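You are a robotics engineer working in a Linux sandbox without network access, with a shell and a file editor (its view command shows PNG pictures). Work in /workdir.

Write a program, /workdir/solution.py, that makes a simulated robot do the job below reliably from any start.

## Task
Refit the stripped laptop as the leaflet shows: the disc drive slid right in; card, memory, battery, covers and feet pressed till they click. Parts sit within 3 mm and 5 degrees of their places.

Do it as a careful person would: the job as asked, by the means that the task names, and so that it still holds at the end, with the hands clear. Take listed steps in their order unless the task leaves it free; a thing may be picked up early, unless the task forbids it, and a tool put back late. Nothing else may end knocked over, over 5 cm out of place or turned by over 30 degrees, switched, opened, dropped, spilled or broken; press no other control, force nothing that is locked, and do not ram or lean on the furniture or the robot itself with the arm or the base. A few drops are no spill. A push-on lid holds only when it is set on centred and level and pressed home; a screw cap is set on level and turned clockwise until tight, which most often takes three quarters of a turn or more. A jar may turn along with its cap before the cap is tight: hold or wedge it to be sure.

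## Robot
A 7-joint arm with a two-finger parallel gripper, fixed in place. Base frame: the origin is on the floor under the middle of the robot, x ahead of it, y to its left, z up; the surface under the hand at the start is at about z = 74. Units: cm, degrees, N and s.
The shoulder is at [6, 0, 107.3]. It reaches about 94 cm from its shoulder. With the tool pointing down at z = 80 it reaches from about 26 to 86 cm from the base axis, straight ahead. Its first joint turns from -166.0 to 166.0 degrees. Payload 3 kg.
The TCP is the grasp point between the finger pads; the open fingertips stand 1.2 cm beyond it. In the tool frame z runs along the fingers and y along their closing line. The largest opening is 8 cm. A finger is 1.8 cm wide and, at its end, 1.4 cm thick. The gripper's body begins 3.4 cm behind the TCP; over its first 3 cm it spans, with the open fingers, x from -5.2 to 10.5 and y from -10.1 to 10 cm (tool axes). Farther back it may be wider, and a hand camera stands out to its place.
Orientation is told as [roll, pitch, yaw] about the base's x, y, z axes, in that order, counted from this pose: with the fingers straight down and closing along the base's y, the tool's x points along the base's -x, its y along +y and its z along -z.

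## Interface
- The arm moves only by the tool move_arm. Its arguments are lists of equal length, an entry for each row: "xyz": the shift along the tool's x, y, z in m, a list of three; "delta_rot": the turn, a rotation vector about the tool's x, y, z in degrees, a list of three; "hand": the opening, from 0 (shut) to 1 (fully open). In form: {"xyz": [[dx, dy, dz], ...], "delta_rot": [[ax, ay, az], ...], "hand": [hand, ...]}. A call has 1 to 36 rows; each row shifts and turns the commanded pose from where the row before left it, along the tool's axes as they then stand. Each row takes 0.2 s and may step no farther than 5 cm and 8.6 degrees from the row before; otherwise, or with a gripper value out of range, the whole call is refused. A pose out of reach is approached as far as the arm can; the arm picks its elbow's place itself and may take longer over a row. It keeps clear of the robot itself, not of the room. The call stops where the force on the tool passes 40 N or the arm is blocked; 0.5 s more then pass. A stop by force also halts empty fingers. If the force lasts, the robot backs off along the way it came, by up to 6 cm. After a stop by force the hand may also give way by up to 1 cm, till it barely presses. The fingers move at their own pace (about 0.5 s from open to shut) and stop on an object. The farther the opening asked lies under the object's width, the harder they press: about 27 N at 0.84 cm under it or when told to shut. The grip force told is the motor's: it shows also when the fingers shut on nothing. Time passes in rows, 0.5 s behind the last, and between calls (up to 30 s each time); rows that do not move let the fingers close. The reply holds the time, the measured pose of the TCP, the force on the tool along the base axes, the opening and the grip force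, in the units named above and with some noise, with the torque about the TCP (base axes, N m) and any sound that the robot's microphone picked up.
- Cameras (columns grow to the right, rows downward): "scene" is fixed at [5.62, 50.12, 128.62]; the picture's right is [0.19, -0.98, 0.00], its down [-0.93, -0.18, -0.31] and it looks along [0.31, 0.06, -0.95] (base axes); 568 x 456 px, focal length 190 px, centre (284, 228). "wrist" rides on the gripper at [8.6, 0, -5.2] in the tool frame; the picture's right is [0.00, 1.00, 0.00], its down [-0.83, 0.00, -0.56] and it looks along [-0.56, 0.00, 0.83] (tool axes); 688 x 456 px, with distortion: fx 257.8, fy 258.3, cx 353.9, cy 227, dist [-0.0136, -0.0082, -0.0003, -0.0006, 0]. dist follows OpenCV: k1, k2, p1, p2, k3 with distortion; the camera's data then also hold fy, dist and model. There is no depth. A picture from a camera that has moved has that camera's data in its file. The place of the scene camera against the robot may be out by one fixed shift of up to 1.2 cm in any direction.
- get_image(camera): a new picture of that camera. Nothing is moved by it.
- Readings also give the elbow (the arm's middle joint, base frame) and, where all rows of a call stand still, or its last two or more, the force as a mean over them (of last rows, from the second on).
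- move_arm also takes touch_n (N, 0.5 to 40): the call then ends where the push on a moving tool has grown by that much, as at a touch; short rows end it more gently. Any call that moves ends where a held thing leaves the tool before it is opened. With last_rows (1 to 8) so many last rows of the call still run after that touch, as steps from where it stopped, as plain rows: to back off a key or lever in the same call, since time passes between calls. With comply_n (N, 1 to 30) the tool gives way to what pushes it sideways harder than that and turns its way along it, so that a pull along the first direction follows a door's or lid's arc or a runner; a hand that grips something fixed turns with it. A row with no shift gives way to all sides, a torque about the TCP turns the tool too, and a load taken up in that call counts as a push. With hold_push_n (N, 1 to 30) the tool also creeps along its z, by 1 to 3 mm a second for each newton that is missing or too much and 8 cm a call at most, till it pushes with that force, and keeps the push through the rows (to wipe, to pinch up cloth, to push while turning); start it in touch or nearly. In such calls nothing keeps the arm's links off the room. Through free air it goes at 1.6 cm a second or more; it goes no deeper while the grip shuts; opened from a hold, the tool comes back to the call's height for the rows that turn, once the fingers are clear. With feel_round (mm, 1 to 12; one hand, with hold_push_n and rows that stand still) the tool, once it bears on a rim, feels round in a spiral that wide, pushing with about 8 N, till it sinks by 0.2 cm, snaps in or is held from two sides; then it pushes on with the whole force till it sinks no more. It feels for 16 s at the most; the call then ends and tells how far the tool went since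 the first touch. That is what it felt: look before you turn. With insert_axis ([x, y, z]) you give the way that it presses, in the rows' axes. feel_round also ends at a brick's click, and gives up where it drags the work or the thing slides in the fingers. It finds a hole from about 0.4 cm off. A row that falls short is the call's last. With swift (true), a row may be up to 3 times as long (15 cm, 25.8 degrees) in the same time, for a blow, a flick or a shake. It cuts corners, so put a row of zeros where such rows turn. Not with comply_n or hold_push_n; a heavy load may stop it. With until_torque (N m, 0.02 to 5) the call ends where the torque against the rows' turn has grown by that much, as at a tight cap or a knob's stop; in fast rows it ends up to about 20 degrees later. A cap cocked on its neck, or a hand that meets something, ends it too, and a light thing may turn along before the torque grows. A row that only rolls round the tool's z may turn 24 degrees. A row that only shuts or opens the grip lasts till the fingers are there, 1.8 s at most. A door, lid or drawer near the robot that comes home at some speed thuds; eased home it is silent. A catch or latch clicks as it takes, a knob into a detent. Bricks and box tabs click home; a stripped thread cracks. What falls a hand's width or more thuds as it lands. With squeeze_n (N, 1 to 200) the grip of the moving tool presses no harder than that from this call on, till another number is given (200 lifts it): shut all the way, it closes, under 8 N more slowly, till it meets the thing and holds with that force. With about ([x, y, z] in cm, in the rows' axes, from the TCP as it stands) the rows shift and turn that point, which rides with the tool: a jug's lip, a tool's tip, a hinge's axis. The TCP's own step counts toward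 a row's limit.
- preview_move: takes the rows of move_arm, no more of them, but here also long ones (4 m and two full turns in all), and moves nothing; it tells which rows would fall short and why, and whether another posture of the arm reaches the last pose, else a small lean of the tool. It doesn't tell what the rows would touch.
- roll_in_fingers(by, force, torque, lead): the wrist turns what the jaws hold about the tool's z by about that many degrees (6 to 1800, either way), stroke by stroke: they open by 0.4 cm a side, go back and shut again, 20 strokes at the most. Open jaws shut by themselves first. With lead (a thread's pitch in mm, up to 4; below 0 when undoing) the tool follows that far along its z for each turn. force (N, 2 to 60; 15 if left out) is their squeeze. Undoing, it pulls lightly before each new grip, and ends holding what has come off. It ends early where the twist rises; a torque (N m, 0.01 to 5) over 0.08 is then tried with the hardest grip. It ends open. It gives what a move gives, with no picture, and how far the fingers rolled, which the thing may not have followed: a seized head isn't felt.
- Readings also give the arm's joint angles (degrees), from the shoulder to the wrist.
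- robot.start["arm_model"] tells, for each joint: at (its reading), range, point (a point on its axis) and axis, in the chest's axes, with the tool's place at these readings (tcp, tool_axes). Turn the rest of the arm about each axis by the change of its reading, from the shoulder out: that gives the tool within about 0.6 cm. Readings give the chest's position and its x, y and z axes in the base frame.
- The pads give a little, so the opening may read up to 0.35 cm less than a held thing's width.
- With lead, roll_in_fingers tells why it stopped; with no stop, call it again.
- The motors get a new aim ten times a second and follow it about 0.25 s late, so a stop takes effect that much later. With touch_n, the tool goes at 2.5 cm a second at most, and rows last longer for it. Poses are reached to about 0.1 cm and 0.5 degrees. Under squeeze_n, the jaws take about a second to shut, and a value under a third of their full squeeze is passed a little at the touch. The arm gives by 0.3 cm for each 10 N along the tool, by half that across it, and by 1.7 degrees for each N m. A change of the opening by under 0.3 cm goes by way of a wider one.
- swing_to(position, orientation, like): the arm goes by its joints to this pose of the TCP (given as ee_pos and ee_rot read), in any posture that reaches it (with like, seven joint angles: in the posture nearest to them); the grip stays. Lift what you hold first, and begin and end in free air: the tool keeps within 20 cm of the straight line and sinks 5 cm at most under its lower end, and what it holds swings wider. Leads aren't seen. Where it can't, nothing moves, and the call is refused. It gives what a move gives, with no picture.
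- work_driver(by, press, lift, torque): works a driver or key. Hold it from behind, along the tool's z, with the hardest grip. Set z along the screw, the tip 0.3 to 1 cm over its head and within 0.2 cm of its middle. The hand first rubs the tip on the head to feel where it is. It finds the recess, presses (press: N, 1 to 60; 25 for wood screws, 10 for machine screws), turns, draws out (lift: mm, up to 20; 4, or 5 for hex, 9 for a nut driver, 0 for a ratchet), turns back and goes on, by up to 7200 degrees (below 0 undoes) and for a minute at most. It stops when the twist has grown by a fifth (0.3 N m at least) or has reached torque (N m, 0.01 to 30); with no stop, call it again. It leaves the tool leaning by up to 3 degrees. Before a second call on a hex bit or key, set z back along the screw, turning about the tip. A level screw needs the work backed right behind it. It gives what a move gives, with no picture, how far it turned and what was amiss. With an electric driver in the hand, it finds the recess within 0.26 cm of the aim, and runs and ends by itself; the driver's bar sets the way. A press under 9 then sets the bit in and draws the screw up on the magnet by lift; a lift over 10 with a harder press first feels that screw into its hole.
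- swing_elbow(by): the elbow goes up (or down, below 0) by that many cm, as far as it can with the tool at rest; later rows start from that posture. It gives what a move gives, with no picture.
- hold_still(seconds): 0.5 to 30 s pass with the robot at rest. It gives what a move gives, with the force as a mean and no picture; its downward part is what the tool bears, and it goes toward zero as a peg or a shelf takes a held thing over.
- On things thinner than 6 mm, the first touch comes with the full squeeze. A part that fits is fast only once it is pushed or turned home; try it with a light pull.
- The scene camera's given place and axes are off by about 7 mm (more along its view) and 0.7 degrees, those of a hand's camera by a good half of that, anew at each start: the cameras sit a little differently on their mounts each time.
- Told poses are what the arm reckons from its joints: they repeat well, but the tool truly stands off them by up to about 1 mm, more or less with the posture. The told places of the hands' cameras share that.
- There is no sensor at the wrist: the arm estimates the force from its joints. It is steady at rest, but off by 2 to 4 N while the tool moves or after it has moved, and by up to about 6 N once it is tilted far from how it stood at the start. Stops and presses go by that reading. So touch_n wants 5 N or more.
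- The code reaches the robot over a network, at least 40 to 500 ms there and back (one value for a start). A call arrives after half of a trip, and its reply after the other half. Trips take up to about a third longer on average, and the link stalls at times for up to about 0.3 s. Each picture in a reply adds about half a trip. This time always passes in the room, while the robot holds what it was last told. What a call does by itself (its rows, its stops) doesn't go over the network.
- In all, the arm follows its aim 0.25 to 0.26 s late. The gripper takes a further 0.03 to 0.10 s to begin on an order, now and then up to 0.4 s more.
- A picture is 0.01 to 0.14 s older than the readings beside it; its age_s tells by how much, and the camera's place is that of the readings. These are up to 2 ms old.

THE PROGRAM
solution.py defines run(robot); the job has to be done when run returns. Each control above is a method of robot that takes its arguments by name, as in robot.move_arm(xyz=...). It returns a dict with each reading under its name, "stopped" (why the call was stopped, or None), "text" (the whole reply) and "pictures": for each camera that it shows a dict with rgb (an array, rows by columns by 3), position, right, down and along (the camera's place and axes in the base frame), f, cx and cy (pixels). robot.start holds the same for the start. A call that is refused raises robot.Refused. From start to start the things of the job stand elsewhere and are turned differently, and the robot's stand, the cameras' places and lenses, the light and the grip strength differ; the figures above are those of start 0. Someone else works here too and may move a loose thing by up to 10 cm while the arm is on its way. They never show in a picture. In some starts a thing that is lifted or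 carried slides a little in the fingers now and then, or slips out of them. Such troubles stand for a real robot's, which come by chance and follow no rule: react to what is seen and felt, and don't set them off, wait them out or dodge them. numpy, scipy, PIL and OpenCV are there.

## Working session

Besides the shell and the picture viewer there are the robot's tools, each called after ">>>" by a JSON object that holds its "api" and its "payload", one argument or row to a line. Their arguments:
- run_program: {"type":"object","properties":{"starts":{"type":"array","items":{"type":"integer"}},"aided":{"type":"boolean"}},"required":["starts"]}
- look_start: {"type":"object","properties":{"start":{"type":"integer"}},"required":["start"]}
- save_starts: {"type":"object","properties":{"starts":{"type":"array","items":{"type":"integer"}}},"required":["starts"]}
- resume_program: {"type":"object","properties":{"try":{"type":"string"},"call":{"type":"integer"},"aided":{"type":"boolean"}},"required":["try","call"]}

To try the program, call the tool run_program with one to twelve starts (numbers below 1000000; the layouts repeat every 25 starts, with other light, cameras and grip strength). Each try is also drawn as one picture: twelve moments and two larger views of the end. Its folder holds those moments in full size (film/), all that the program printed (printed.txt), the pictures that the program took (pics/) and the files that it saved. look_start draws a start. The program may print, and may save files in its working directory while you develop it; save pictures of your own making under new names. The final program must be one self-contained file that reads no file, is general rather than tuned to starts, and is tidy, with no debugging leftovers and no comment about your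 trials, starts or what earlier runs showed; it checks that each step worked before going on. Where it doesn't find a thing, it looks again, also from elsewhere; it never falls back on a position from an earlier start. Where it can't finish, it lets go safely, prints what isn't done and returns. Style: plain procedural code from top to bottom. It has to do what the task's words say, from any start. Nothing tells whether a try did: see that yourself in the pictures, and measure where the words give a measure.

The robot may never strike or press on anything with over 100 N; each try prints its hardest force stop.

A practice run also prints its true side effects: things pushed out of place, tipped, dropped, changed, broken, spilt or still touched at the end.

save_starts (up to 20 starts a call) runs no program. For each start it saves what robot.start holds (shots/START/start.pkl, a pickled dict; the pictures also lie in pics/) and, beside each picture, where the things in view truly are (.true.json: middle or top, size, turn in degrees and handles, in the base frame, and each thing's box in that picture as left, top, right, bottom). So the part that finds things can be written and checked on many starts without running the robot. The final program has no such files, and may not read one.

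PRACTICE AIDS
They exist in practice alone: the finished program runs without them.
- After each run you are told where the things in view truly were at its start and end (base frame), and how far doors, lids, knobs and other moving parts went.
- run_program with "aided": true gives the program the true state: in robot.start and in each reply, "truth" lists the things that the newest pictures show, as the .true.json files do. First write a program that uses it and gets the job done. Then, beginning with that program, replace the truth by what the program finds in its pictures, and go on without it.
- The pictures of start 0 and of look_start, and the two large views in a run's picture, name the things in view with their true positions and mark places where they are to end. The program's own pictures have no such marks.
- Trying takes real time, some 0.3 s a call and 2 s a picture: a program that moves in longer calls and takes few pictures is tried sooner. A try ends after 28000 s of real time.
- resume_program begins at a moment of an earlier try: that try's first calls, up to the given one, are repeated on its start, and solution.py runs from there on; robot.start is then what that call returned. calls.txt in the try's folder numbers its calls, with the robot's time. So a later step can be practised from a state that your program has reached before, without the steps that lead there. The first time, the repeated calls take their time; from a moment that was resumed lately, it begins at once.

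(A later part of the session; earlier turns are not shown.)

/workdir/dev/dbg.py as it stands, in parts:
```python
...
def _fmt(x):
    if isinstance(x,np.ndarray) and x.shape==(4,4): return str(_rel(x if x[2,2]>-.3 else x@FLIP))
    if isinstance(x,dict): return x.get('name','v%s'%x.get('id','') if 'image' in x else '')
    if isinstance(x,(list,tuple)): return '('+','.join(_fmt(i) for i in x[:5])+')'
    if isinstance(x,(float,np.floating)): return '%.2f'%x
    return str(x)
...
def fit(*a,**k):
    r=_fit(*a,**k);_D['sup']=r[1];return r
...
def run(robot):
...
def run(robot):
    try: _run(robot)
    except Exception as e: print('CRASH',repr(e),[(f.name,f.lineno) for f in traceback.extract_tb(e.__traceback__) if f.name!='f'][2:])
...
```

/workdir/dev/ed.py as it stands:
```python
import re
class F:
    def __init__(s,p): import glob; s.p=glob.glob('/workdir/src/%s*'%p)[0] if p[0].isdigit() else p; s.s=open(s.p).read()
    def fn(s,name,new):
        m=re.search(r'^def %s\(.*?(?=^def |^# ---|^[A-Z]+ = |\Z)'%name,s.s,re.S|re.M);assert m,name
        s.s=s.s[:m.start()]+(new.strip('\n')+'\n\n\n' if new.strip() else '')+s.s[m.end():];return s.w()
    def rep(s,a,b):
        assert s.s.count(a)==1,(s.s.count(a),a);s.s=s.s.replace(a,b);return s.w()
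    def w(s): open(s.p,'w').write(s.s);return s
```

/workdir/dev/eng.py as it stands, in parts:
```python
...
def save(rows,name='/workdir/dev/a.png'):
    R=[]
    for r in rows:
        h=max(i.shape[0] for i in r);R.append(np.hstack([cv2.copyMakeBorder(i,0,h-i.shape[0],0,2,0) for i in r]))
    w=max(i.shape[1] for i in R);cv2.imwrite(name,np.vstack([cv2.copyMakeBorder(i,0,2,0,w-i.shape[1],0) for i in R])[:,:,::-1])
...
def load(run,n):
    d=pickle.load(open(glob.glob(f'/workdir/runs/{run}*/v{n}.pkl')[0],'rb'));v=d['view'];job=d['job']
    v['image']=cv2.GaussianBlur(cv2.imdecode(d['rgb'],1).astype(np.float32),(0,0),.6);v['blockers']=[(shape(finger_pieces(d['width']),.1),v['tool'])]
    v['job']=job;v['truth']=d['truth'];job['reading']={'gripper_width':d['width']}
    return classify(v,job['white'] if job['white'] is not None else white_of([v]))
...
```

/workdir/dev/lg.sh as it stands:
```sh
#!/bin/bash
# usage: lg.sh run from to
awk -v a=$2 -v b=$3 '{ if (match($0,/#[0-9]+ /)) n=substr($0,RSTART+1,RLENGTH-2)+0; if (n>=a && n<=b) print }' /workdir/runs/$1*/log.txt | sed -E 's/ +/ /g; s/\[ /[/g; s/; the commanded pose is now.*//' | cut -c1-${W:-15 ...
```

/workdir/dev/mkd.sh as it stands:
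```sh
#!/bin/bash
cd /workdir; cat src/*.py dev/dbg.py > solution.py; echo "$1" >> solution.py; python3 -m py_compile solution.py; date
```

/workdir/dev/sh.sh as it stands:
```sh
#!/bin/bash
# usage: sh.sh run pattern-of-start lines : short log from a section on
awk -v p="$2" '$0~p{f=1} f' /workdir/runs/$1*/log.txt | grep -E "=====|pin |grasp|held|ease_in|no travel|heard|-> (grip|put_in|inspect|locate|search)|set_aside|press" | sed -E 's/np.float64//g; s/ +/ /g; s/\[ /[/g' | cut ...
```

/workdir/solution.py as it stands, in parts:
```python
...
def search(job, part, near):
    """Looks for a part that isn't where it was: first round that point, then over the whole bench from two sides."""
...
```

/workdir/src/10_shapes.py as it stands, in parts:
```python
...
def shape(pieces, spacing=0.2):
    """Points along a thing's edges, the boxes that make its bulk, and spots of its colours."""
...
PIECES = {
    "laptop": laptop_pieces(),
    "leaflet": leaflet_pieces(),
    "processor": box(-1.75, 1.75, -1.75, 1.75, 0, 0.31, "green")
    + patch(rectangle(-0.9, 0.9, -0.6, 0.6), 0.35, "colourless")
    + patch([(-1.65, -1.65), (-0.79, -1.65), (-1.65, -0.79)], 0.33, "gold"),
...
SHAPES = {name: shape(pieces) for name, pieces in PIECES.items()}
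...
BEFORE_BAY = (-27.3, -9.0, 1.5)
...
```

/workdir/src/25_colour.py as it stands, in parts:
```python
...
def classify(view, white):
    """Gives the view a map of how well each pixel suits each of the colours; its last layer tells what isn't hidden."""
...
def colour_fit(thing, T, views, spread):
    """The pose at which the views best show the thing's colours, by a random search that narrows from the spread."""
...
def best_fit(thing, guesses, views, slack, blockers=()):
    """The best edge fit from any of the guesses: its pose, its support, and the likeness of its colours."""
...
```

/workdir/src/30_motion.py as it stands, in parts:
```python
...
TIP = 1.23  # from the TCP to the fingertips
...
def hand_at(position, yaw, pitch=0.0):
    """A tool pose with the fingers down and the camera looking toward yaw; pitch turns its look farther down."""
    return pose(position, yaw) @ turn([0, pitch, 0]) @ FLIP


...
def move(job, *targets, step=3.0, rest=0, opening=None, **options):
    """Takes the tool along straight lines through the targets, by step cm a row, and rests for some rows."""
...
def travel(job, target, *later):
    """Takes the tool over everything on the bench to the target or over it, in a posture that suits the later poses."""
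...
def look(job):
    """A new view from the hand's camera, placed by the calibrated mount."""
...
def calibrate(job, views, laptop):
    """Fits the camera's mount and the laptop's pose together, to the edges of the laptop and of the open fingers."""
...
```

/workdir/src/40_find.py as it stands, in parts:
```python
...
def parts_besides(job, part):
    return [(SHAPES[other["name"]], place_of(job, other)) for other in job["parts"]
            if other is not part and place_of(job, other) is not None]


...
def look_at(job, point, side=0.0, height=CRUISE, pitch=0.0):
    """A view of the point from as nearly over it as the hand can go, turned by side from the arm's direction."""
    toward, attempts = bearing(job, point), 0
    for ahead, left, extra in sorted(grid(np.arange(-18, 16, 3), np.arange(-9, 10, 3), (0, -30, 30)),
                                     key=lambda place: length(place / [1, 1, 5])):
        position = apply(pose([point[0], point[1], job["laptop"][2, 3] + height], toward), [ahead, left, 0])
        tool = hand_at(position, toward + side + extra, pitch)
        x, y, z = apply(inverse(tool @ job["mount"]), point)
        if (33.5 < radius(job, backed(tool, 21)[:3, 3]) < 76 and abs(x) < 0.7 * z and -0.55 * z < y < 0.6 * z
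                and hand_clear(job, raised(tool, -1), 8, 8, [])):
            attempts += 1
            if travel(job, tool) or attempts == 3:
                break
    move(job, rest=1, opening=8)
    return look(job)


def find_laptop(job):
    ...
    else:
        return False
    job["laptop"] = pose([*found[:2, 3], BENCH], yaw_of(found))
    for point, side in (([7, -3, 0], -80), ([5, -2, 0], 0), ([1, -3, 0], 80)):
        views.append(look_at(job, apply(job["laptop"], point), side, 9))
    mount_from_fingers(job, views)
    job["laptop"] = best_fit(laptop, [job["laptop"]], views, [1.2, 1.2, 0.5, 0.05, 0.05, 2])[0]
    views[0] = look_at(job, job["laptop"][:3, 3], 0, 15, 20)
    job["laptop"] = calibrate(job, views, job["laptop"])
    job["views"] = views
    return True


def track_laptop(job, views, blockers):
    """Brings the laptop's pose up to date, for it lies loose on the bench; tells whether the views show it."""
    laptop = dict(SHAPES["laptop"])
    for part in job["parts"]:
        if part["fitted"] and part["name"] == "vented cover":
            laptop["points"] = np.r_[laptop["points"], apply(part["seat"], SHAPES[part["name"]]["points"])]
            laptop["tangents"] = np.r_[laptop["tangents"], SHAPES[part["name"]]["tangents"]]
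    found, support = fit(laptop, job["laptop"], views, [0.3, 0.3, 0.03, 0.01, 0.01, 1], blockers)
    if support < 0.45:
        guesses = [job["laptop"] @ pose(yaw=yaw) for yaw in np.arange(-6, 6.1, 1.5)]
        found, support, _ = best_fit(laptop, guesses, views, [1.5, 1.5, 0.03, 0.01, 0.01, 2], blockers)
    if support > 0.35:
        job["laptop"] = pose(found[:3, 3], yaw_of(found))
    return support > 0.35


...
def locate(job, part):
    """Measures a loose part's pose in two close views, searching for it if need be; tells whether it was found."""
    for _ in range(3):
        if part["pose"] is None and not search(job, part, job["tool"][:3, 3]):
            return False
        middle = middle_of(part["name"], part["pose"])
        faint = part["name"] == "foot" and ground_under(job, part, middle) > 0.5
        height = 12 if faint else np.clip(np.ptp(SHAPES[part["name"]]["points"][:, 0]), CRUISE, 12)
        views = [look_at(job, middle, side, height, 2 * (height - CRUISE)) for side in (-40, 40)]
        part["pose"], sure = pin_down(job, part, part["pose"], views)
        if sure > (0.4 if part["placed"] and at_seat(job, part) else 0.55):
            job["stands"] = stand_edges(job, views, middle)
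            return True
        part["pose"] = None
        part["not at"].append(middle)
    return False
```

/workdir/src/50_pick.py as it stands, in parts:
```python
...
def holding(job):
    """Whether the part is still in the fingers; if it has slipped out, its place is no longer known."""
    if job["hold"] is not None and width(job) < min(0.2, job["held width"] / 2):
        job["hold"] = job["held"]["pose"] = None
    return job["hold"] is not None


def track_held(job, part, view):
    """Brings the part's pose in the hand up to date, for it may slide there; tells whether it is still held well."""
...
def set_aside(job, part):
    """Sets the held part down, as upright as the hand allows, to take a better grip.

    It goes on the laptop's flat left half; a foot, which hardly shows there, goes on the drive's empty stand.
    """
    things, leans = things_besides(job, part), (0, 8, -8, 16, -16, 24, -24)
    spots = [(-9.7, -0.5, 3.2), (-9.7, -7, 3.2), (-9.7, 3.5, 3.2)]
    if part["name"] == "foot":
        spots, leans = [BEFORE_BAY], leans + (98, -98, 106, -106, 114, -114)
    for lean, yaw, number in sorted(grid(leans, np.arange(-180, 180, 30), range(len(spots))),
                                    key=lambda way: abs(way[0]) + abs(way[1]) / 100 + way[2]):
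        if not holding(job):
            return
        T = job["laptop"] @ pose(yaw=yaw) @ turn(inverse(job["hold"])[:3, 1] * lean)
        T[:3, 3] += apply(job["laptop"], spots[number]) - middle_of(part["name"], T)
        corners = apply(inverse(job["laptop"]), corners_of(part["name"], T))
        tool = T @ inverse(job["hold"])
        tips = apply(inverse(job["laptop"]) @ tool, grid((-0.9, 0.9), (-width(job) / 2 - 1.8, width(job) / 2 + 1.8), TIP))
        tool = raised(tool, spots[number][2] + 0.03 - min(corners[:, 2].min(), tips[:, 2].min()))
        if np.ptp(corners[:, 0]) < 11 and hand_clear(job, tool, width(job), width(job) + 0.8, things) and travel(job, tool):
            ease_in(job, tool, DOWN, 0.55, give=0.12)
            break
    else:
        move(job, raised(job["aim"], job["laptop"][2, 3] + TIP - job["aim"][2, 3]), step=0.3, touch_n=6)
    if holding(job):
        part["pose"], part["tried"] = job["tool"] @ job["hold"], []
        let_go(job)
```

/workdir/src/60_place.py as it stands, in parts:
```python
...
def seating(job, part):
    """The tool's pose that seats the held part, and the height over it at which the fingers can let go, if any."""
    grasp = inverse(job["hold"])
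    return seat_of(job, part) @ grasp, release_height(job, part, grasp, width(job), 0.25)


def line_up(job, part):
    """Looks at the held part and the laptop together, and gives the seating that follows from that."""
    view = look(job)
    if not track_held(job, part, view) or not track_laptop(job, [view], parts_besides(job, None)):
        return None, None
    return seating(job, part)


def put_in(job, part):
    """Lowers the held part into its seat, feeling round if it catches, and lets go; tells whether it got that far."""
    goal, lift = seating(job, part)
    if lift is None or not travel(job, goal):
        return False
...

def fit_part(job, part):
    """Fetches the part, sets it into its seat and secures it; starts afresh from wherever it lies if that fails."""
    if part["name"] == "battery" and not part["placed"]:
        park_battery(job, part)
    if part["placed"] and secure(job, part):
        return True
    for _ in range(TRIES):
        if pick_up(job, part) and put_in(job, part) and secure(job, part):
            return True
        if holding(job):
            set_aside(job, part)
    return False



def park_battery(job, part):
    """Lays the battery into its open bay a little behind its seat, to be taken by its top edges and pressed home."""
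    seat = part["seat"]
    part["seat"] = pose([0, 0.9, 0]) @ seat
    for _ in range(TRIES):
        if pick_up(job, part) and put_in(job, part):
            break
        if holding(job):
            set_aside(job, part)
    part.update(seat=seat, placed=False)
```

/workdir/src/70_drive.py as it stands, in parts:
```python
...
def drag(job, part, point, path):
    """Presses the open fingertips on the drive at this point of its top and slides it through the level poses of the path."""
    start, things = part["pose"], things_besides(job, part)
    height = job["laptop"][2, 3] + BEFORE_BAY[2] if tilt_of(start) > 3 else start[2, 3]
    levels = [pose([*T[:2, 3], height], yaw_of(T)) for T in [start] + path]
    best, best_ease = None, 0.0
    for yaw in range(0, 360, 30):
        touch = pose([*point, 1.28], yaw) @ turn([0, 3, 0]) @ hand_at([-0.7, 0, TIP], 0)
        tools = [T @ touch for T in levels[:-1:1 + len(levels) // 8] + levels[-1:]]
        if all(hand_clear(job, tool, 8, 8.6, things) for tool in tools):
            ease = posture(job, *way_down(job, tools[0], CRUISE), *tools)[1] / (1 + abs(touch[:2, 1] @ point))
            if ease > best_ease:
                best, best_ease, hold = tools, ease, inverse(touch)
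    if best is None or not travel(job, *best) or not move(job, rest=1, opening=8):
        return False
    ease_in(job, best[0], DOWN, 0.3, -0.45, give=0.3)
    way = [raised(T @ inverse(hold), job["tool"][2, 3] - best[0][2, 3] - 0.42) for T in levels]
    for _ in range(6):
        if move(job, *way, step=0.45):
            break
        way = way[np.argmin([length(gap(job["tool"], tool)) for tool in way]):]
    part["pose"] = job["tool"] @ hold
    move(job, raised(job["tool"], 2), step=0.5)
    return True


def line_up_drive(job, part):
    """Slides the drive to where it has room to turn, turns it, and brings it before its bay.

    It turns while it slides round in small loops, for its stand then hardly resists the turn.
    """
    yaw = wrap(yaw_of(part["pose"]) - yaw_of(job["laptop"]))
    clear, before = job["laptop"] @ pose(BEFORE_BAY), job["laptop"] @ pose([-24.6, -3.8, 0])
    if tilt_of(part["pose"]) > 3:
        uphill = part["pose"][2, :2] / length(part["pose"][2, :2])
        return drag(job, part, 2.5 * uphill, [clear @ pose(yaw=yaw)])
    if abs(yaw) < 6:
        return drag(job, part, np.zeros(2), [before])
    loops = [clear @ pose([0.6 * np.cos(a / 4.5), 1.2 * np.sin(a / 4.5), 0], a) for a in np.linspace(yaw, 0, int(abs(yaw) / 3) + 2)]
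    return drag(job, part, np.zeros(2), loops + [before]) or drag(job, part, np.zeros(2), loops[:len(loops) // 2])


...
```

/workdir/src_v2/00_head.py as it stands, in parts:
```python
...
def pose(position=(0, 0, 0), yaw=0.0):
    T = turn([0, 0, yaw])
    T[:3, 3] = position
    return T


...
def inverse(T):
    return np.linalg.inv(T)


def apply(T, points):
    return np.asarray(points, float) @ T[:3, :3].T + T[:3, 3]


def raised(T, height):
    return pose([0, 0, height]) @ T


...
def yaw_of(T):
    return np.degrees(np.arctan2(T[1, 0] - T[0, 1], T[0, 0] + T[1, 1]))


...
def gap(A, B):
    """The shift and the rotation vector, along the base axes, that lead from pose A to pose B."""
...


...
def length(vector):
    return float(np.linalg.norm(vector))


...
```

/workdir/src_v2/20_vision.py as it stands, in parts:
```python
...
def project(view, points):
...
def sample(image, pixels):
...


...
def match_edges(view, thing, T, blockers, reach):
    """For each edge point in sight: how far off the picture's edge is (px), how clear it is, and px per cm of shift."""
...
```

```bash
cd /workdir && dev/sh.sh 033_start120 "===== 5" 14 | grep -E "pin|grip"; echo; grep -A13 "^parts" runs/033_start124/log.txt | grep batt; dev/sh.sh 033_start124 "===== 10" 7| grep -E "pin|grip"; echo; dev/sh.sh 033_start120 "===== 2" 22; echo;  dev/sh.sh 033_start122 "===== 2" 32
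```

```text
 pin memory ([31.07 2.63 0.83 -9.57 0.16 -4.04],0.87) (v282,v285)
-> grip False
 pin memory ([31. 3.09 1.01 29.63 -0.6 -0.96],0.04) (v292,v295)
 pin memory ([25.21 4.72 0.26 0.44 -0.1 17.44],0.76) (v299,v302)
 pin memory ([25.2 4.73 0.31 -0.1 0.12 17.54],0.91) (v306,v309)
-> grip True

   battery [ -44.38   -7.97    0.31   -0.03    0.04 -132.3 ] 
 pin battery ([-45.52 -9.51 0.82 0.59 -6.66 -139. ],0.50) (v524,v527)
 pin battery ([-47.63 -10.71 0.25 0.68 1.16 -143.36],0.84) (v530,v533)
 pin battery ([-47.58 -10.7 0.25 1.19 1.12 -143.29],0.88) (v536,v539)

===== 2 heat pipe call 128
 pin heat pipe ([-36.29 14.54 1.41 0.09 0.18 -0.16],0.73) (v132,v135)
-> locate True
grasp ((1, (0.0), (0.25)), '[-36.29 13.12 3.12 0.19 -20.09 89.81]', 7.5, 'lift', (1.28))
 ease_in [-36.3 13.03 3.11 0.31 -20.03 89.59] ((0.675),) left 0.01
-> grip True
held [0.88 -0.03 -2.12 -0.15 20.29 -0. ] yaw -89.8 s 0.67 at [-36.29 14.55 3.37 -0.27 0.14 -0.03] v147 True
-> put_in False
set_aside heat pipe
 ease_in [-10.36 -6.06 4.9 0.15 -20.29 149.81] (0.55,) left 0.01
-> set_aside None
 pin heat pipe ([-11.74 -5.23 2.81 2.07 -2.5 60.4 ],0.69) (v162,v165)
-> locate True
grasp ((0, (0.0), (0.25)), '[-11.57 -5.07 4.64 2.07 -2.5 60.4 ]', 5.4, 'lift', (0.72))
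 ease_in [-11.57 -5.08 4.63 2.06 -2.47 60.22] ((0.675),) left 0.04
-> grip True
held [-0.34 -0.01 -1.83 -0.57 0.16 -0. ] yaw -0.3 s 0.64 at [-11.72 -5.32 4.78 1.66 -2.27 60.1 ] v175 True
 held [-0.34 -0.01 -1.82 -0.86 -0.01 0. ] yaw -0.3 s 0.67 at [0.76 1.18 5.65 -0.26 -0.06 -0.17] v178 True
 held [-0.36 -0.02 -1.81 -1.06 0.12 0. ] yaw -0.3 s 0.63 at [0.77 1.21 2.54 -0.46 0.08 0.06] v180 True
 ease_in [1.16 1.19 3.51 1.06 -0.12 0.29] (0.8, (0.12)) left 0.11
-> put_in True
 pin heat pipe ([0.8 1.21 1.78 0.07 -0.08 -0.35],0.65) (v190,v193)

===== 2 heat pipe call 115
 pin heat pipe ([-36.42 14.58 1.34 -1.94 0.03 -0.25],0.72) (v119,v123)
-> locate True
grasp ((0, (0.0), (0.0)), '[-35.36 14.64 3.19 -2.09 38.01 -0.91]', 5.4, 'lift', (0.96))
 no travel [-33.88 14.7 5.08 -2.09 38.01 -0.91] None [77.8, 49.6, 2.3, 73.9, -11.6, 60.2, -62.4]
-> grip False
 pin heat pipe ([-36.46 14.61 1.26 0.21 0.11 -0.29],0.71) (v128,v132)
-> locate True
grasp ((3, (0.0), (0.25)), '[-24.23 17.14 3.06 -0.21 -10.11 179.73]', 2.8, 'lift', (1.08))
 ease_in [-24.24 17.17 3.06 -0.2 -10.13 -179.92] ((0.675),) left -0.04
-> grip True
 #146 mo t289 [-24.24 17.22 5.1 -0.4 -10.2 -179.64] F [0.3 -0.4 1.9] w 0.0 ('stopped in row 1', 'the held thing left the tool; the
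 no travel [-20.03 9.24 13. 0. 20. 52.73] stopped in row 1: the held thing left the tool; the commanded pose is now the measured o
 pin heat pipe ([-36.35 14.52 1.4 -3.39 0.22 0.26],0.68) (v151,v155)
 -> search True
 pin heat pipe ([-36.47 14.63 1.21 0.51 0.31 0.2 ],0.70) (v159,v163)
-> locate True
grasp ((3, (0.0), (0.25)), '[-24.26 17.26 2.99 -0.52 -10.31 -179.75]', 2.8, 'lift', (1.08))
 ease_in [-24.35 17.23 2.99 -0.52 -10.32 -179.56] ((0.675),) left 0.02
-> grip True
held [11.78 2.61 -3.9 0.05 9.84 0. ] yaw 180.0 s 0.62 at [-36.61 14.54 3.24 0.44 0.34 0.38] v174 True
 held [11.82 2.59 -3.9 0.13 9.83 -0. ] yaw 179.8 s 0.57 at [0.84 1.28 5.41 -0.02 0.02 -0.18] v178 True
 held [11.83 2.54 -3.9 0.18 9.55 0. ] yaw 179.5 s 0.60 at [0.75 1.27 3.06 -0.07 0.32 -0.38] v180 True
 ease_in [13.09 3.83 3.59 -0.18 -9.55 -179.51] ((1.2), (1.0)) left 1.00
-> put_in True
 pin heat pipe ([1.02 1.04 2.39 -2.5 1.65 -0. ],0.64) (v191,v194)
-> inspect [0.22 -0.16 0.7 -2.56 1.93 0.22]
press heat pipe 0.15
 ease_in [1.02 1.04 4.08 0. 0. 0. ] ((1.195106884642101), -0.15, 0.15) left 0.60
-> press None
 pin heat pipe ([0.75 1.27 1.77 0.7 0.12 -0.31],0.69) (v213,v216)
-> inspect [-0.05 0.07 0.07 0.7 0.07 -0.33]
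```

```bash
cd /workdir && python3 - <<'E'
import glob,re,numpy as np
S={}
for f in glob.glob('runs/03[013]*/log.txt'):
    i=-1
    for l in open(f):
        if l.startswith('====='): i=int(l.split()[1])
        m=re.search(r'laptop \[.*s ([0-9.]+) \((.*)\)',l)
        if m: S.setdefault((i,m[2].count(',')+1),[]).append(float(m[1]))
for k in sorted(S): print(k,len(S[k]),np.percentile(S[k],[0,5,50]).round(2))
E
python3 -m pyflakes solution.py 2>&1 | head; grep -n "lines" src/*.py | cut -c1-90; python3 - <<'E'
import re,glob
s=''.join(open(f).read() for f in sorted(glob.glob('/workdir/src/*.py')))
for n in re.findall(r'^def (\w+)',s,re.M)+re.findall(r'^([A-Z_]+) =',s,re.M):
    if len(re.findall(r'\b'+n+r'\b',s))<2: print('unused',n)
print([len(l) for l in s.split('\n') if len(l)>128])
E
```

```text
(0, 1) 47 [0.72 0.74 0.8 ]
(0, 2) 23 [0.7  0.76 0.78]
(1, 1) 46 [0.7  0.74 0.81]
(1, 2) 26 [0.71 0.72 0.78]
(2, 1) 44 [0.52 0.67 0.79]
(2, 2) 24 [0.69 0.75 0.79]
(3, 1) 44 [0.69 0.71 0.78]
(3, 2) 22 [0.58 0.72 0.81]
(4, 1) 44 [0.61 0.7  0.78]
(4, 2) 22 [0.7  0.75 0.78]
(5, 1) 44 [0.65 0.68 0.74]
(5, 2) 22 [0.68 0.69 0.77]
(6, 1) 42 [0.71 0.76 0.82]
(6, 2) 22 [0.69 0.71 0.78]
(7, 2) 72 [0.69 0.7  0.77]
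(8, 1) 42 [0.53 0.64 0.8 ]
(9, 1) 42 [0.79 0.8  0.84]
(10, 1) 86 [0.63 0.68 0.79]
(10, 2) 24 [0.71 0.73 0.79]
(11, 1) 61 [0.63 0.64 0.78]
(11, 2) 4 [0.73 0.73 0.74]
(12, 1) 54 [0.57 0.69 0.83]
(12, 2) 2 [0.73 0.74 0.79]
python3.13: No module named pyflakes
src/10_shapes.py:62:    points, tangents, lines = [], [], []
src/10_shapes.py:68:        lines += [number] * count
src/10_shapes.py:71:            "lines": np.array(lines, int), "spots": colour_spots(faces
src/30_motion.py:107:    """Takes the tool along straight lines through the targets, by st
src/30_motion.py:291:    outward = np.array([(0, 0, 1), (0, -1, 0), (-1.5, 0, 0), (0, 0, 1
unused run
[130, 131, 135, 129, 130, 129, 132]
```

```bash
cd /workdir && cp -r src src_v3 && python3 - <<'E'
exec(open('dev/ed.py').read())
f=F('40')
f.rep("""    move(job, rest=1, opening=8)
    return look(job)
""","""    move(job, rest=1, opening=None if holding(job) else 8)
    return look(job)
""")
f=F('40')
f.rep("""    job["laptop"] = calibrate(job, views, job["laptop"])
    job["views"] = views
""","""    job["laptop"] = calibrate(job, views, job["laptop"])
    job["views"], job["before bay"] = views, job["laptop"] @ pose(BEFORE_BAY)
""")
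f=F('40')
f.rep("""    if support > 0.35:
        job["laptop"] = pose(found[:3, 3], yaw_of(found))
    return support > 0.35
""",'''    if support > 0.45:
        job["laptop"] = pose(found[:3, 3], yaw_of(found))
    return support > 0.45


def follow_laptop(job):
    """Seeks the laptop again from higher up, by its dark outline, when it isn't where it was; tells whether it was found."""
    old, views = job["laptop"], [look_at(job, job["laptop"][:3, 3], side, 16, 15) for side in (-30, 30)]
    for view in views if holding(job) else []:
        view["blockers"].append((SHAPES[job["held"]["name"]], view["tool"] @ job["hold"]))
        classify(view, job["white"])
    job["laptop"] = colour_fit(shape(PIECES["laptop"][:1]), old, views, [5, 5, 0.01, 0.01, 0.01, 12])
    if not track_laptop(job, views, parts_besides(job, None)):
        job["laptop"] = old
    return job["laptop"] is not old
''')
F('60').fn('line_up','''def line_up(job, part):
    """Looks at the held part and the laptop together, and gives the seating that follows from that."""
    for may_follow in (True, False):
        view = look(job)
        if not track_held(job, part, view):
            break
        if track_laptop(job, [view], parts_besides(job, None)):
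            return seating(job, part)
        if not (may_follow and follow_laptop(job) and holding(job) and travel(job, seating(job, part)[0])):
            break
    return None, None
''')
F('50').rep("spots, leans = [BEFORE_BAY], leans","spots, leans = [(inverse(job[\"laptop\"]) @ job[\"before bay\"])[:3, 3]], leans")
F('70').rep('clear, before = job["laptop"] @ pose(BEFORE_BAY), ','clear, before = job["before bay"], ')
E
cat > /tmp/a.py <<'E'
exec(open('/workdir/dev/eng.py').read())
from multiprocessing import Pool
import re
def one(run):
    cv2.setNumThreads(1);rng=np.random.default_rng(int(run[-3:]))
    have=sorted(int(os.path.basename(f)[1:-4]) for f in glob.glob(f'runs/{run}/v*.pkl'))
    ns=[int(m) for m in re.findall(r'laptop \[.*\(v(\d+)\)',open(f'runs/{run}/log.txt').read())]
    out=[run[4:]];false=[]
    for n in rng.choice(ns,5):
        v=load(run,n);job=v['job'];L=job['laptop'];a=rng.choice([0,90,180,270,rng.uniform(0,360)]);d=rng.uniform(2.5,10)
        job['laptop']=L@pose([d*np.cos(np.radians(a)),d*np.sin(np.radians(a)),0],rng.choice([0,rng.uniform(-15,15)]))
        false.append(int(track_laptop(job,[v],parts_besides(job,None))))
    out.append(false)
    for sel in ([have[-1]],[have[4],have[5]]):
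        vs=[load(run,n) for n in sel];job=load(run,have[-1] if len(sel)==1 else have[7])['job'];L=job['laptop']
        for v in vs: v['camera']=v['tool']@job['mount'];classify(v,job['white'])
        for k in range(2):
            a=rng.uniform(0,7);job['laptop']=L@pose([9*np.cos(a),9*np.sin(a),0],rng.uniform(-22,22));it=iter(vs*2)
            globals()['look_at']=lambda *a:next(it)
            r=follow_laptop(job);out.append((int(r),round(length(gap(L,job['laptop'])),2)))
    return out
with Pool(2) as P:
    for r in P.imap(one,['033_start120','033_start122','033_start124','033_start131','031_start111','031_start112','031_start113','031_start115']): print(*r)
E
time python3 /tmp/a.py
```

```text
start120 [1, 0, 0, 0, 1] (1, 0.25) (1, 0.3) (1, 0.03) (1, 0.03)
start122 [0, 0, 0, 1, 0] (1, 0.6) (1, 0.29) (1, 0.49) (1, 0.03)
start124 [0, 0, 0, 0, 0] (1, 0.86) (1, 0.11) (0, 9.96) (1, 0.43)
start131 [1, 0, 0, 0, 0] (1, 1.44) (1, 0.44) (1, 0.03) (1, 0.04)
start111 [1, 0, 0, 0, 0] (1, 0.15) (1, 0.14) (1, 0.03) (1, 0.52)
start112 [0, 0, 0, 0, 0] (1, 0.6) (1, 0.14) (0, 9.07) (0, 11.8)multiprocessing.pool.RemoteTraceback: 
"""
Traceback (most recent call last):
  File "/tmp/a.py", line 16, in one
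    for v in vs: v['camera']=v['tool']@job['mount'];classify(v,job['white'])
                                                    ~~~~~~~~^^^^^^^^^^^^^^^^
  File "/workdir/src/25_colour.py", line 44, in classify
    logs = np.log((view["image"] + 4) / (white + 4)).astype(np.float32)
                                         ~~~~~~^~~
TypeError: unsupported operand type(s) for +: 'NoneType' and 'int'
"""

The above exception was the direct cause of the following exception:

Traceback (most recent call last):
  File "/tmp/a.py", line 23, in <module>
    for r in P.imap(one,['033_start120','033_start122','033_start124','033_start131','031_start111','031_start112','031_start113','031_start115']): print(*r)
             ~~~~~~^^^^^^^^^^^^^^^^^^^^^^^^^^^^^^^^^^^^^^^^^^^^^^^^^^^^^^^^^^^^^^^^^^^^^^^^^^^^^^^^^^^^^^^^^^^^^^^^^^^^^^^^^^^^^^^^^^^^^^^^^^^^^^^
TypeError: unsupported operand type(s) for +: 'NoneType' and 'int'

real	0m42.833s
user	1m21.277s
sys	0m3.003s
```

```bash
cd /workdir && cat > /tmp/a.py <<'E'
exec(open('/workdir/dev/eng.py').read())
from multiprocessing import Pool
import re
def sup(job,v):
    L=SHAPES['laptop'];T=job['laptop'];P,g,o,c,seen=match_edges(v,L,T,parts_besides(job,None),1.5)
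    s=c*np.exp(-o**2/1.5);ax=np.abs(L['tangents'][seen])
    return s.mean(),min(s@ax[:,0]/ax[:,0].sum(),s@ax[:,1]/ax[:,1].sum())
def one(run):
    cv2.setNumThreads(1);rng=np.random.default_rng(int(run[-3:]))
    ms=re.findall(r'laptop \[.* s ([0-9.]+) \(v(\d+)\)',open(f'runs/{run}/log.txt').read())
    true=[];false=[]
    for s,n in sorted(ms)[:5]:
        v=load(run,int(n));job=v['job'];track_laptop(job,[v],parts_besides(job,None));true.append(sup(job,v))
    for n in rng.choice([int(n) for _,n in ms],8) if ms else []:
        v=load(run,n);job=v['job'];L=job['laptop'];a=rng.choice([0,90,180,270]);d=rng.uniform(2.5,10)
        job['laptop']=L@pose([d*np.cos(np.radians(a)),d*np.sin(np.radians(a)),0])
        if track_laptop(job,[v],parts_besides(job,None)): false.append(sup(job,v))
    return true,false
with Pool(2) as P: R=P.map(one,[r[5:] for r in glob.glob('runs/03[13]*')])
t=np.array(sum([r[0] for r in R],[]));f=np.array(sum([r[1] for r in R],[]))
print(np.sort(t,0)[:10].T);print(len(f),np.sort(f,0)[-10:].T)
E
time python3 /tmp/a.py
```

```text
[[0.31 0.34 0.4  0.4  0.43 0.44 0.47 0.47 0.48 0.49]
 [0.26 0.3  0.3  0.32 0.32 0.33 0.37 0.38 0.39 0.43]]
24 [[0.5  0.5  0.51 0.53 0.53 0.54 0.56 0.57 0.59 0.63]
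 [0.36 0.37 0.39 0.39 0.42 0.43 0.47 0.48 0.5  0.54]]
real	1m11.595s
user	2m17.814s
sys	0m3.541s
```

```bash
cd /workdir && python3 - <<'E'
exec(open('dev/ed.py').read())
F('40').fn('track_laptop','''def track_laptop(job, views, nudged=True):
    """Brings the laptop's pose up to date, for it lies loose on the bench; gives the share of its edges found there."""
    laptop, blockers = dict(SHAPES["laptop"]), parts_besides(job, None)
    for part in job["parts"]:
        if part["fitted"] and part["name"] == "vented cover":
            laptop["points"] = np.r_[laptop["points"], apply(part["seat"], SHAPES[part["name"]]["points"])]
            laptop["tangents"] = np.r_[laptop["tangents"], SHAPES[part["name"]]["tangents"]]
    found, support = fit(laptop, job["laptop"], views, [0.3, 0.3, 0.03, 0.01, 0.01, 1], blockers)
    if nudged and support < 0.62:
        guesses = [job["laptop"] @ pose(yaw=yaw) for yaw in np.arange(-6, 6.1, 1.5)]
        other, better, _ = best_fit(laptop, guesses, views, [1.5, 1.5, 0.03, 0.01, 0.01, 2], blockers)
        if better > support + 0.03:
            found, support = other, better
    if support > 0.45:
        job["laptop"] = pose(found[:3, 3], yaw_of(found))
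    return support
''')
F('40').fn('follow_laptop','''def follow_laptop(job):
    """Seeks the laptop again from higher up, by its dark outline, where it may have been moved; tells whether it was found."""
    old, views = job["laptop"], [look_at(job, job["laptop"][:3, 3], side, 17, 15) for side in (-30, 30)]
    for view in views if holding(job) else []:
        view["blockers"].append((SHAPES[job["held"]["name"]], view["tool"] @ job["hold"]))
        classify(view, job["white"])
    if track_laptop(job, views, False) > 0.6:
        return True
    for spread in (6, 2):
        job["laptop"] = colour_fit(shape(PIECES["laptop"][:1]), job["laptop"], views, [spread, spread, 0.01, 0.01, 0.01, 2 * spread])
    if track_laptop(job, views) > 0.5:
        return True
    job["laptop"] = old
    return False
''')
F('60').fn('line_up','''def line_up(job, part):
    """Looks at the held part and the laptop together, and gives the seating that follows from that."""
    for followed in (False, True):
        view = look(job)
        if not track_held(job, part, view):
            break
        if track_laptop(job, [view], False) > 0.55 or followed:
            return seating(job, part)
        if not (follow_laptop(job) and holding(job) and travel(job, seating(job, part)[0])):
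            break
    return None, None
''')
E
sed -i 's/track_laptop(job, views, parts_besides(job, None))/track_laptop(job, views)/' src/*.py; grep -n "track_laptop(" src/*.py | cut -c1-100
cat > /tmp/a.py <<'E'
exec(open('/workdir/dev/eng.py').read())
from multiprocessing import Pool
import re
def one(run):
    cv2.setNumThreads(1);rng=np.random.default_rng(int(run[-3:]))
    have=sorted(int(os.path.basename(f)[1:-4]) for f in glob.glob(f'runs/{run}/v*.pkl'))
    ns=[int(m) for m in re.findall(r'laptop \[.*\(v(\d+)\)',open(f'runs/{run}/log.txt').read())]
    out=[run[4:]];false=[]
    for n in rng.choice(ns,12):
        v=load(run,n);job=v['job'];L=job['laptop'];a=rng.choice([0,90,180,270,rng.uniform(0,360)]);d=rng.uniform(1,10)
        job['laptop']=L@pose([d*np.cos(np.radians(a)),d*np.sin(np.radians(a)),0])
        false.append(track_laptop(job,[v],False))
    out.append(np.sort(false)[-3:])
    for sel in ([have[-1]],[have[4],have[5]]):
        vs=[load(run,n) for n in sel];job=load(run,have[-1] if len(sel)==1 else have[10])['job'];L=job['laptop']
        for v in vs: v['camera']=v['tool']@job['mount'];classify(v,job['white'])
        for k in range(2):
            a=rng.uniform(0,7);job['laptop']=L@pose([9*np.cos(a),9*np.sin(a),0],rng.uniform(-22,22));it=iter(vs*2)
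            globals()['look_at']=lambda *a:next(it)
            r=follow_laptop(job);out.append((int(r),round(length(gap(L,job['laptop'])),2)))
    return out
with Pool(2) as P:
    for r in P.imap(one,['033_start120','033_start122','033_start124','033_start131','031_start111','031_start112','031_start113','031_start115']): print(*r)
E
time python3 /tmp/a.py
```

```text
src/40_find.py:125:def track_laptop(job, views, nudged=True):
src/40_find.py:149:    if track_laptop(job, views, False) > 0.6:
src/40_find.py:153:    if track_laptop(job, views) > 0.5:
src/60_place.py:15:        if track_laptop(job, [view], False) > 0.55 or followed:
src/60_place.py:48:    track_laptop(job, views)
src/70_drive.py:65:            track_laptop(job, views)
src/70_drive.py:78:            track_laptop(job, views)
start120 [0.36 0.5  0.62] (1, 0.08) (1, 0.1) (1, 0.03) (1, 0.03)
start122 [0.44 0.51 0.51] (1, 0.22) (1, 0.23) (1, 0.03) (0, 14.88)
start124 [0.35 0.36 0.4 ] (1, 0.17) (1, 0.28) (0, 18.75) (1, 0.04)
start131 [0.41 0.43 0.54] (1, 0.15) (1, 0.17) (1, 0.04) (1, 0.04)
start111 [0.38 0.42 0.57] (1, 0.13) (1, 0.17) (1, 0.03) (1, 0.03)
start112 [0.37 0.38 0.42] (1, 0.14) (1, 0.14) (1, 0.04) (1, 0.04)
start113 [0.38 0.44 0.5 ] (1, 0.09) (1, 0.09) (0, 12.26) (1, 0.04)
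start115 [0.42 0.5  0.54] (1, 0.08) (1, 0.07) (1, 0.05) (1, 0.05)
real	0m51.728s
user	1m28.154s
sys	0m3.645s
```

```bash
cd /workdir && python3 - <<'E'
exec(open('dev/ed.py').read())
F('70').rep("for _ in range(6):\n        if move(job, *way","for _ in range(3):\n        if move(job, *way")
s=open('src/60_place.py').read()
i=s.index('def fit_part');j=s.index('def park_battery')
s=s[:i]+s[j:].rstrip('\n')+'\n\n\n'+s[i:j].rstrip('\n')+'\n\n\n'
open('src/60_place.py','w').write(s)
E
cat > /tmp/a.py <<'E'
exec(open('/workdir/dev/eng.py').read())
import re
run='033_start131'
have=sorted(int(os.path.basename(f)[1:-4]) for f in glob.glob(f'runs/{run}/v*.pkl'))
n8=int(glob.glob(f'runs/{run}/job8_*')[0][:-4].split('_')[-1]);n10=int(glob.glob(f'runs/{run}/job10_*')[0][:-4].split('_')[-1])
ims=[]
for n in [k for k in have if k<=n8][-2:]+[k for k in have if k>n10][:2]:
    v=load(run,n);job=v['job']
    x,y=np.meshgrid(np.arange(-50,-12,.1),np.arange(12,-24,-.1));P=apply(job['laptop'],np.stack([x,y,0*x+1.45],-1))
    im=sample(v['image'],project(v,P)).astype(np.uint8)
    for X in range(-50,-12,5): im[::4,int((X+50)*10)]=255
    for Y in range(10,-24,-5): im[int((12-Y)*10),::4]=255
    ims.append(im)
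save([ims[:2],ims[2:]])
E
python3 /tmp/a.py; ls runs/033_start122/job*
```

```text
runs/033_start122/job0_40.pkl
runs/033_start122/job10_540.pkl
runs/033_start122/job11_625.pkl
runs/033_start122/job12_717.pkl
runs/033_start122/job1_80.pkl
runs/033_start122/job2_115.pkl
runs/033_start122/job3_216.pkl
runs/033_start122/job4_262.pkl
runs/033_start122/job5_302.pkl
runs/033_start122/job6_343.pkl
runs/033_start122/job7_377.pkl
runs/033_start122/job8_452.pkl
runs/033_start122/job9_509.pkl
```

View /workdir/dev/a.png

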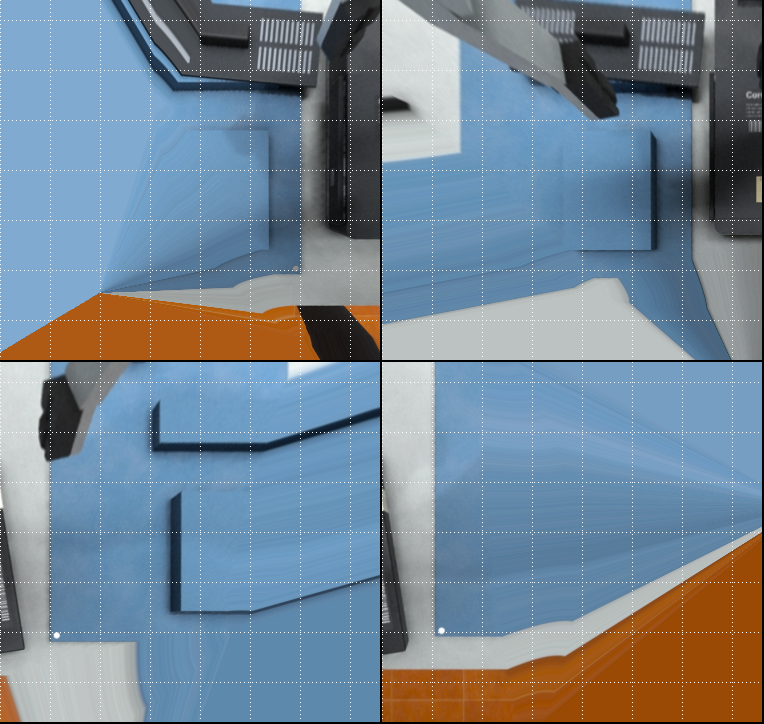

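```bash
cd /workdir && cat > dev/probe_drive.py <<'E'

_fd=fit_drive
def fit_drive(job,part):
    job["before bay"]=job["laptop"]@pose(BEFORE_BAY)
    locate(job,part);c=(inverse(job["laptop"])@part["pose"])[:2,3]
    d=np.array(PUSH[:2],float);u=d/length(d);c=c+PUSH[2]*u[::-1]*[1,-1]
    yaw=np.degrees(np.arctan2(u[1],u[0]))%180
    a,b=(job["laptop"]@hand_at([*p,1.7+TIP],yaw) for p in (c-8.4*u,c-7.5*u+d))
    travel(job,a,b);move(job,raised(a,2),opening=2);move(job,a,step=.3,touch_n=6);move(job,b,step=.4);move(job,raised(b,4),step=.5)
    locate(job,part);print('pushed to',_fmt(part['pose']))
    return _fd(job,part)
E
dev/mkd.sh "$(cat dev/probe_drive.py)
PUSH=(-9.5,0,0.5);LIMIT=900;GO_ON=False;VERBOSE=True;ONLY=[7];RESUME='/workdir/runs/033_start122/job7_377.pkl'"
```

```text
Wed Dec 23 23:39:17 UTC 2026
```

>>> {"api": "resume_program", "payload": {
  "try": "033_start122",
  "call": 377,
  "aided": true
}}

```text
start 122: the program ran to its end; ended at 924 s after 133 calls; force stops 0; side effects: none; picture: runs/034_start122/film.png
truly, at the start (base frame, cm): laptop processor middle [42.8, 22.6, 75.5], turned -45.0 degrees; heat pipe middle [23.7, 80.6, 75.9], turned -45.0 degrees; laptop fan middle [48.6, 16.8, 75.8], turned -45.0 degrees; small solid-state disk middle [60.0, 18.7, 75.7], turned 45.0 degrees; slim disc drive middle [10.2, 62.6, 76.2], turned -45.0 degrees; wireless card middle [55.1, 12.8, 75.1], turned -40.0 degrees; laptop memory stick middle [48.3, 27.0, 75.4], turned -40.0 degrees; laptop memory stick middle [55.2, 24.6, 75.4], turned -70.0 degrees; long battery pack middle [-2.8, 77.7, 75.2], turned 15.0 degrees; vented bay cover middle [19.7, 72.9, 75.8], turned -48.0 degrees; plain bay cover middle [65.5,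 35.6, 75.8], turned -45.0 degrees; push-in foot middle [47.3, 63.0, 74.8], turned -58.0 degrees; push-in foot middle [72.1, 25.1, 75.1], turned 23.0 degrees
truly, at the end (base frame, cm): heat pipe middle [40.3, 45.2, 76.3], turned -45.0 degrees; laptop fan middle [43.0, 40.2, 76.2], turned -45.0 degrees; small solid-state disk middle [38.0, 34.9, 76.5], turned -45.0 degrees; slim disc drive middle [24.8, 53.0, 76.1], turned -45.0 degrees; wireless card middle [39.0, 43.4, 76.4], turned -44.0 degrees; laptop memory stick middle [33.5, 39.4, 76.4], turned -45.0 degrees; laptop memory stick middle [30.2, 42.7, 76.4], turned -45.0 degrees; long battery pack middle [-3.1, 79.0, 75.1], turned 23.0 degrees; vented bay cover middle [19.8, 73.0, 75.8], turned -47.0 degrees; plain bay cover middle [65.5, 35.6, 75.8], turned -45.0 degrees; push-in foot middle [47.3, 63.0, 74.8], turned -58.0 degrees; push-in foot middle [72.1, 25.1, 75.1], turned 23.0 degrees; stripped laptop middle [34.7, 48.0, 75.6], turned -45.0 degrees; leaflet middle [62.8, 72.0, 87.3], turned -50.0 degrees
pushed to [-37.46  -6.87   0.95   0.36  -5.3   -1.84]
7 drive 377 OK sear line line star push
fitted 8 clicks 3 calls 510 t 923.5 real 111 L [34.76 48.   74.02] -45.15
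```

```bash
cd /workdir && dev/mkd.sh "$(cat dev/probe_drive.py)
_pu=pick_up
def pick_up(job,part):
    r=_pu(job,part)
    if r and not part.get('x'): part['x']=1;job['laptop']=job['laptop']@(pose([1,5,0],8) if part['name'][0]=='v' else pose([0,-4,0]))
    return r
PUSH=(0,-9.5,2.0);LIMIT=900;GO_ON=False;VERBOSE=True;ONLY=[7,8,9];RESUME='/workdir/runs/033_start122/job7_377.pkl'"
```

```text
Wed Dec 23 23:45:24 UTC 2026
```

>>> {"api": "resume_program", "payload": {
  "try": "033_start122",
  "call": 377,
  "aided": true
}}

```text
start 122: the program ran to its end; ended at 1095 s after 235 calls; force stops 0; side effects: none; picture: runs/035_start122/film.png
truly, at the start (base frame, cm): laptop processor middle [42.8, 22.6, 75.5], turned -45.0 degrees; heat pipe middle [23.7, 80.6, 75.9], turned -45.0 degrees; laptop fan middle [48.6, 16.8, 75.8], turned -45.0 degrees; small solid-state disk middle [60.0, 18.7, 75.7], turned 45.0 degrees; slim disc drive middle [10.2, 62.6, 76.2], turned -45.0 degrees; wireless card middle [55.1, 12.8, 75.1], turned -40.0 degrees; laptop memory stick middle [48.3, 27.0, 75.4], turned -40.0 degrees; laptop memory stick middle [55.2, 24.6, 75.4], turned -70.0 degrees; long battery pack middle [-2.8, 77.7, 75.2], turned 15.0 degrees; vented bay cover middle [19.7, 72.9, 75.8], turned -48.0 degrees; plain bay cover middle [65.5, 35.6, 75.8], turned -45.0 degrees; push-in foot middle [47.3, 63.0, 74.8], turned -58.0 degrees; push-in foot middle [72.1, 25.1, 75.1], turned 23.0 degrees
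truly, at the end (base frame, cm): slim disc drive middle [24.8, 52.9, 76.1], turned -45.0 degrees; long battery pack middle [-2.8, 77.7, 75.2], turned 15.0 degrees; vented bay cover middle [40.3, 44.2, 77.5], turned -45.0 degrees; plain bay cover middle [34.5, 38.4, 77.5], turned -45.0 degrees; push-in foot middle [47.3, 63.0, 74.8], turned -58.0 degrees; push-in foot middle [72.1, 25.1, 75.1], turned 23.0 degrees; stripped laptop middle [34.7, 48.0, 75.6], turned -45.0 degrees; leaflet middle [62.8, 72.0, 87.3], turned -50.0 degrees
pushed to [-27.7  -16.37   0.78  12.1    0.17   0.01]
7 drive 377 OK sear line line star push
8 vented cover 500 OK grip snap put_
9 plain cover 538 OK grip SLIP#568 put_:False sear grip snap put_
fitted 10 clicks 5 calls 612 t 1093.7 real 214 L [34.78 48.01 74.05] -45.06
```

```bash
cd /workdir && W=150 dev/lg.sh 035_start122 555 576; dev/mkd.sh "LIMIT=3500;GO_ON=False;VERBOSE=False"
```

```text
 #556 mo t997 [30.57 17.05 7.75 -0.1 -0.2 0.13] F [1.3 -1.7 -0.3] w 1.33
 held [-0.03 0.01 -1.51 0.09 0.13 -0. ] yaw -0.1 s 0.77 at [6.63 -6.9 6.2 -0.02 -0.02 0.02] v559 True
 laptop [31.96 45.19 74.04] -45.23 s 0.30 (v559) 0.29988594696617016
 #562 mo t1009 [-0.03 -0. 17.01 0.1 15. 75.32] F [2.9 -1.4 -0. ] w 1.3
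 #565 mo t1013 [-0.03 -0.05 16.97 0.1 15.2 135.52] F [2.4 -1. -1.1] w 1.3
 laptop [31.96 45.19 74.04] -45.23 s 0.38 (v563,v566) 0.37829361434246517
 laptop [34.81 48.01 74.03] -45.15 s 0.74 (v563,v566) 0.741187592258487
 #568 sw t1022 [5.84 -6.53 8.91 0.2 2.2 18.94] F [2.2 -0.8 0. ] w 0.0 the held thing left the tool
 no travel [6.62 -7.01 4.48 -0.09 -0.13 0.08] the held thing left the tool
-> put_in False
locate plain cover
 search plain cover [34.29 39.26 82.94]
 #571 mo t1027 [5.86 -6.54 13.01 0. 19.8 64.35] F [0.7 -0.6 -0. ] w 8.0
 #574 mo t1031 [5.86 -6.51 12.99 -0. 20. 134.45] F [0.7 -1.2 1.2] w 8.0
 pin plain cover ([5.39 -23.71 0.98 -0.87 -0.46 -39.46],0.10) (v572,v575)
 pin plain cover ([10.64 -18.4 0.68 -2.92 9.95 -132.16],0.12) (v572,v575)
 pin plain cover ([6.82 -1.18 1.96 12.3 -0.16 -19.55],0.44) (v572,v575)
 pin plain cover ([5.57 -6.42 3.28 0.35 -0.02 -155.04],0.78) (v572,v575)
 -> search True
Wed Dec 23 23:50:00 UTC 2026
```

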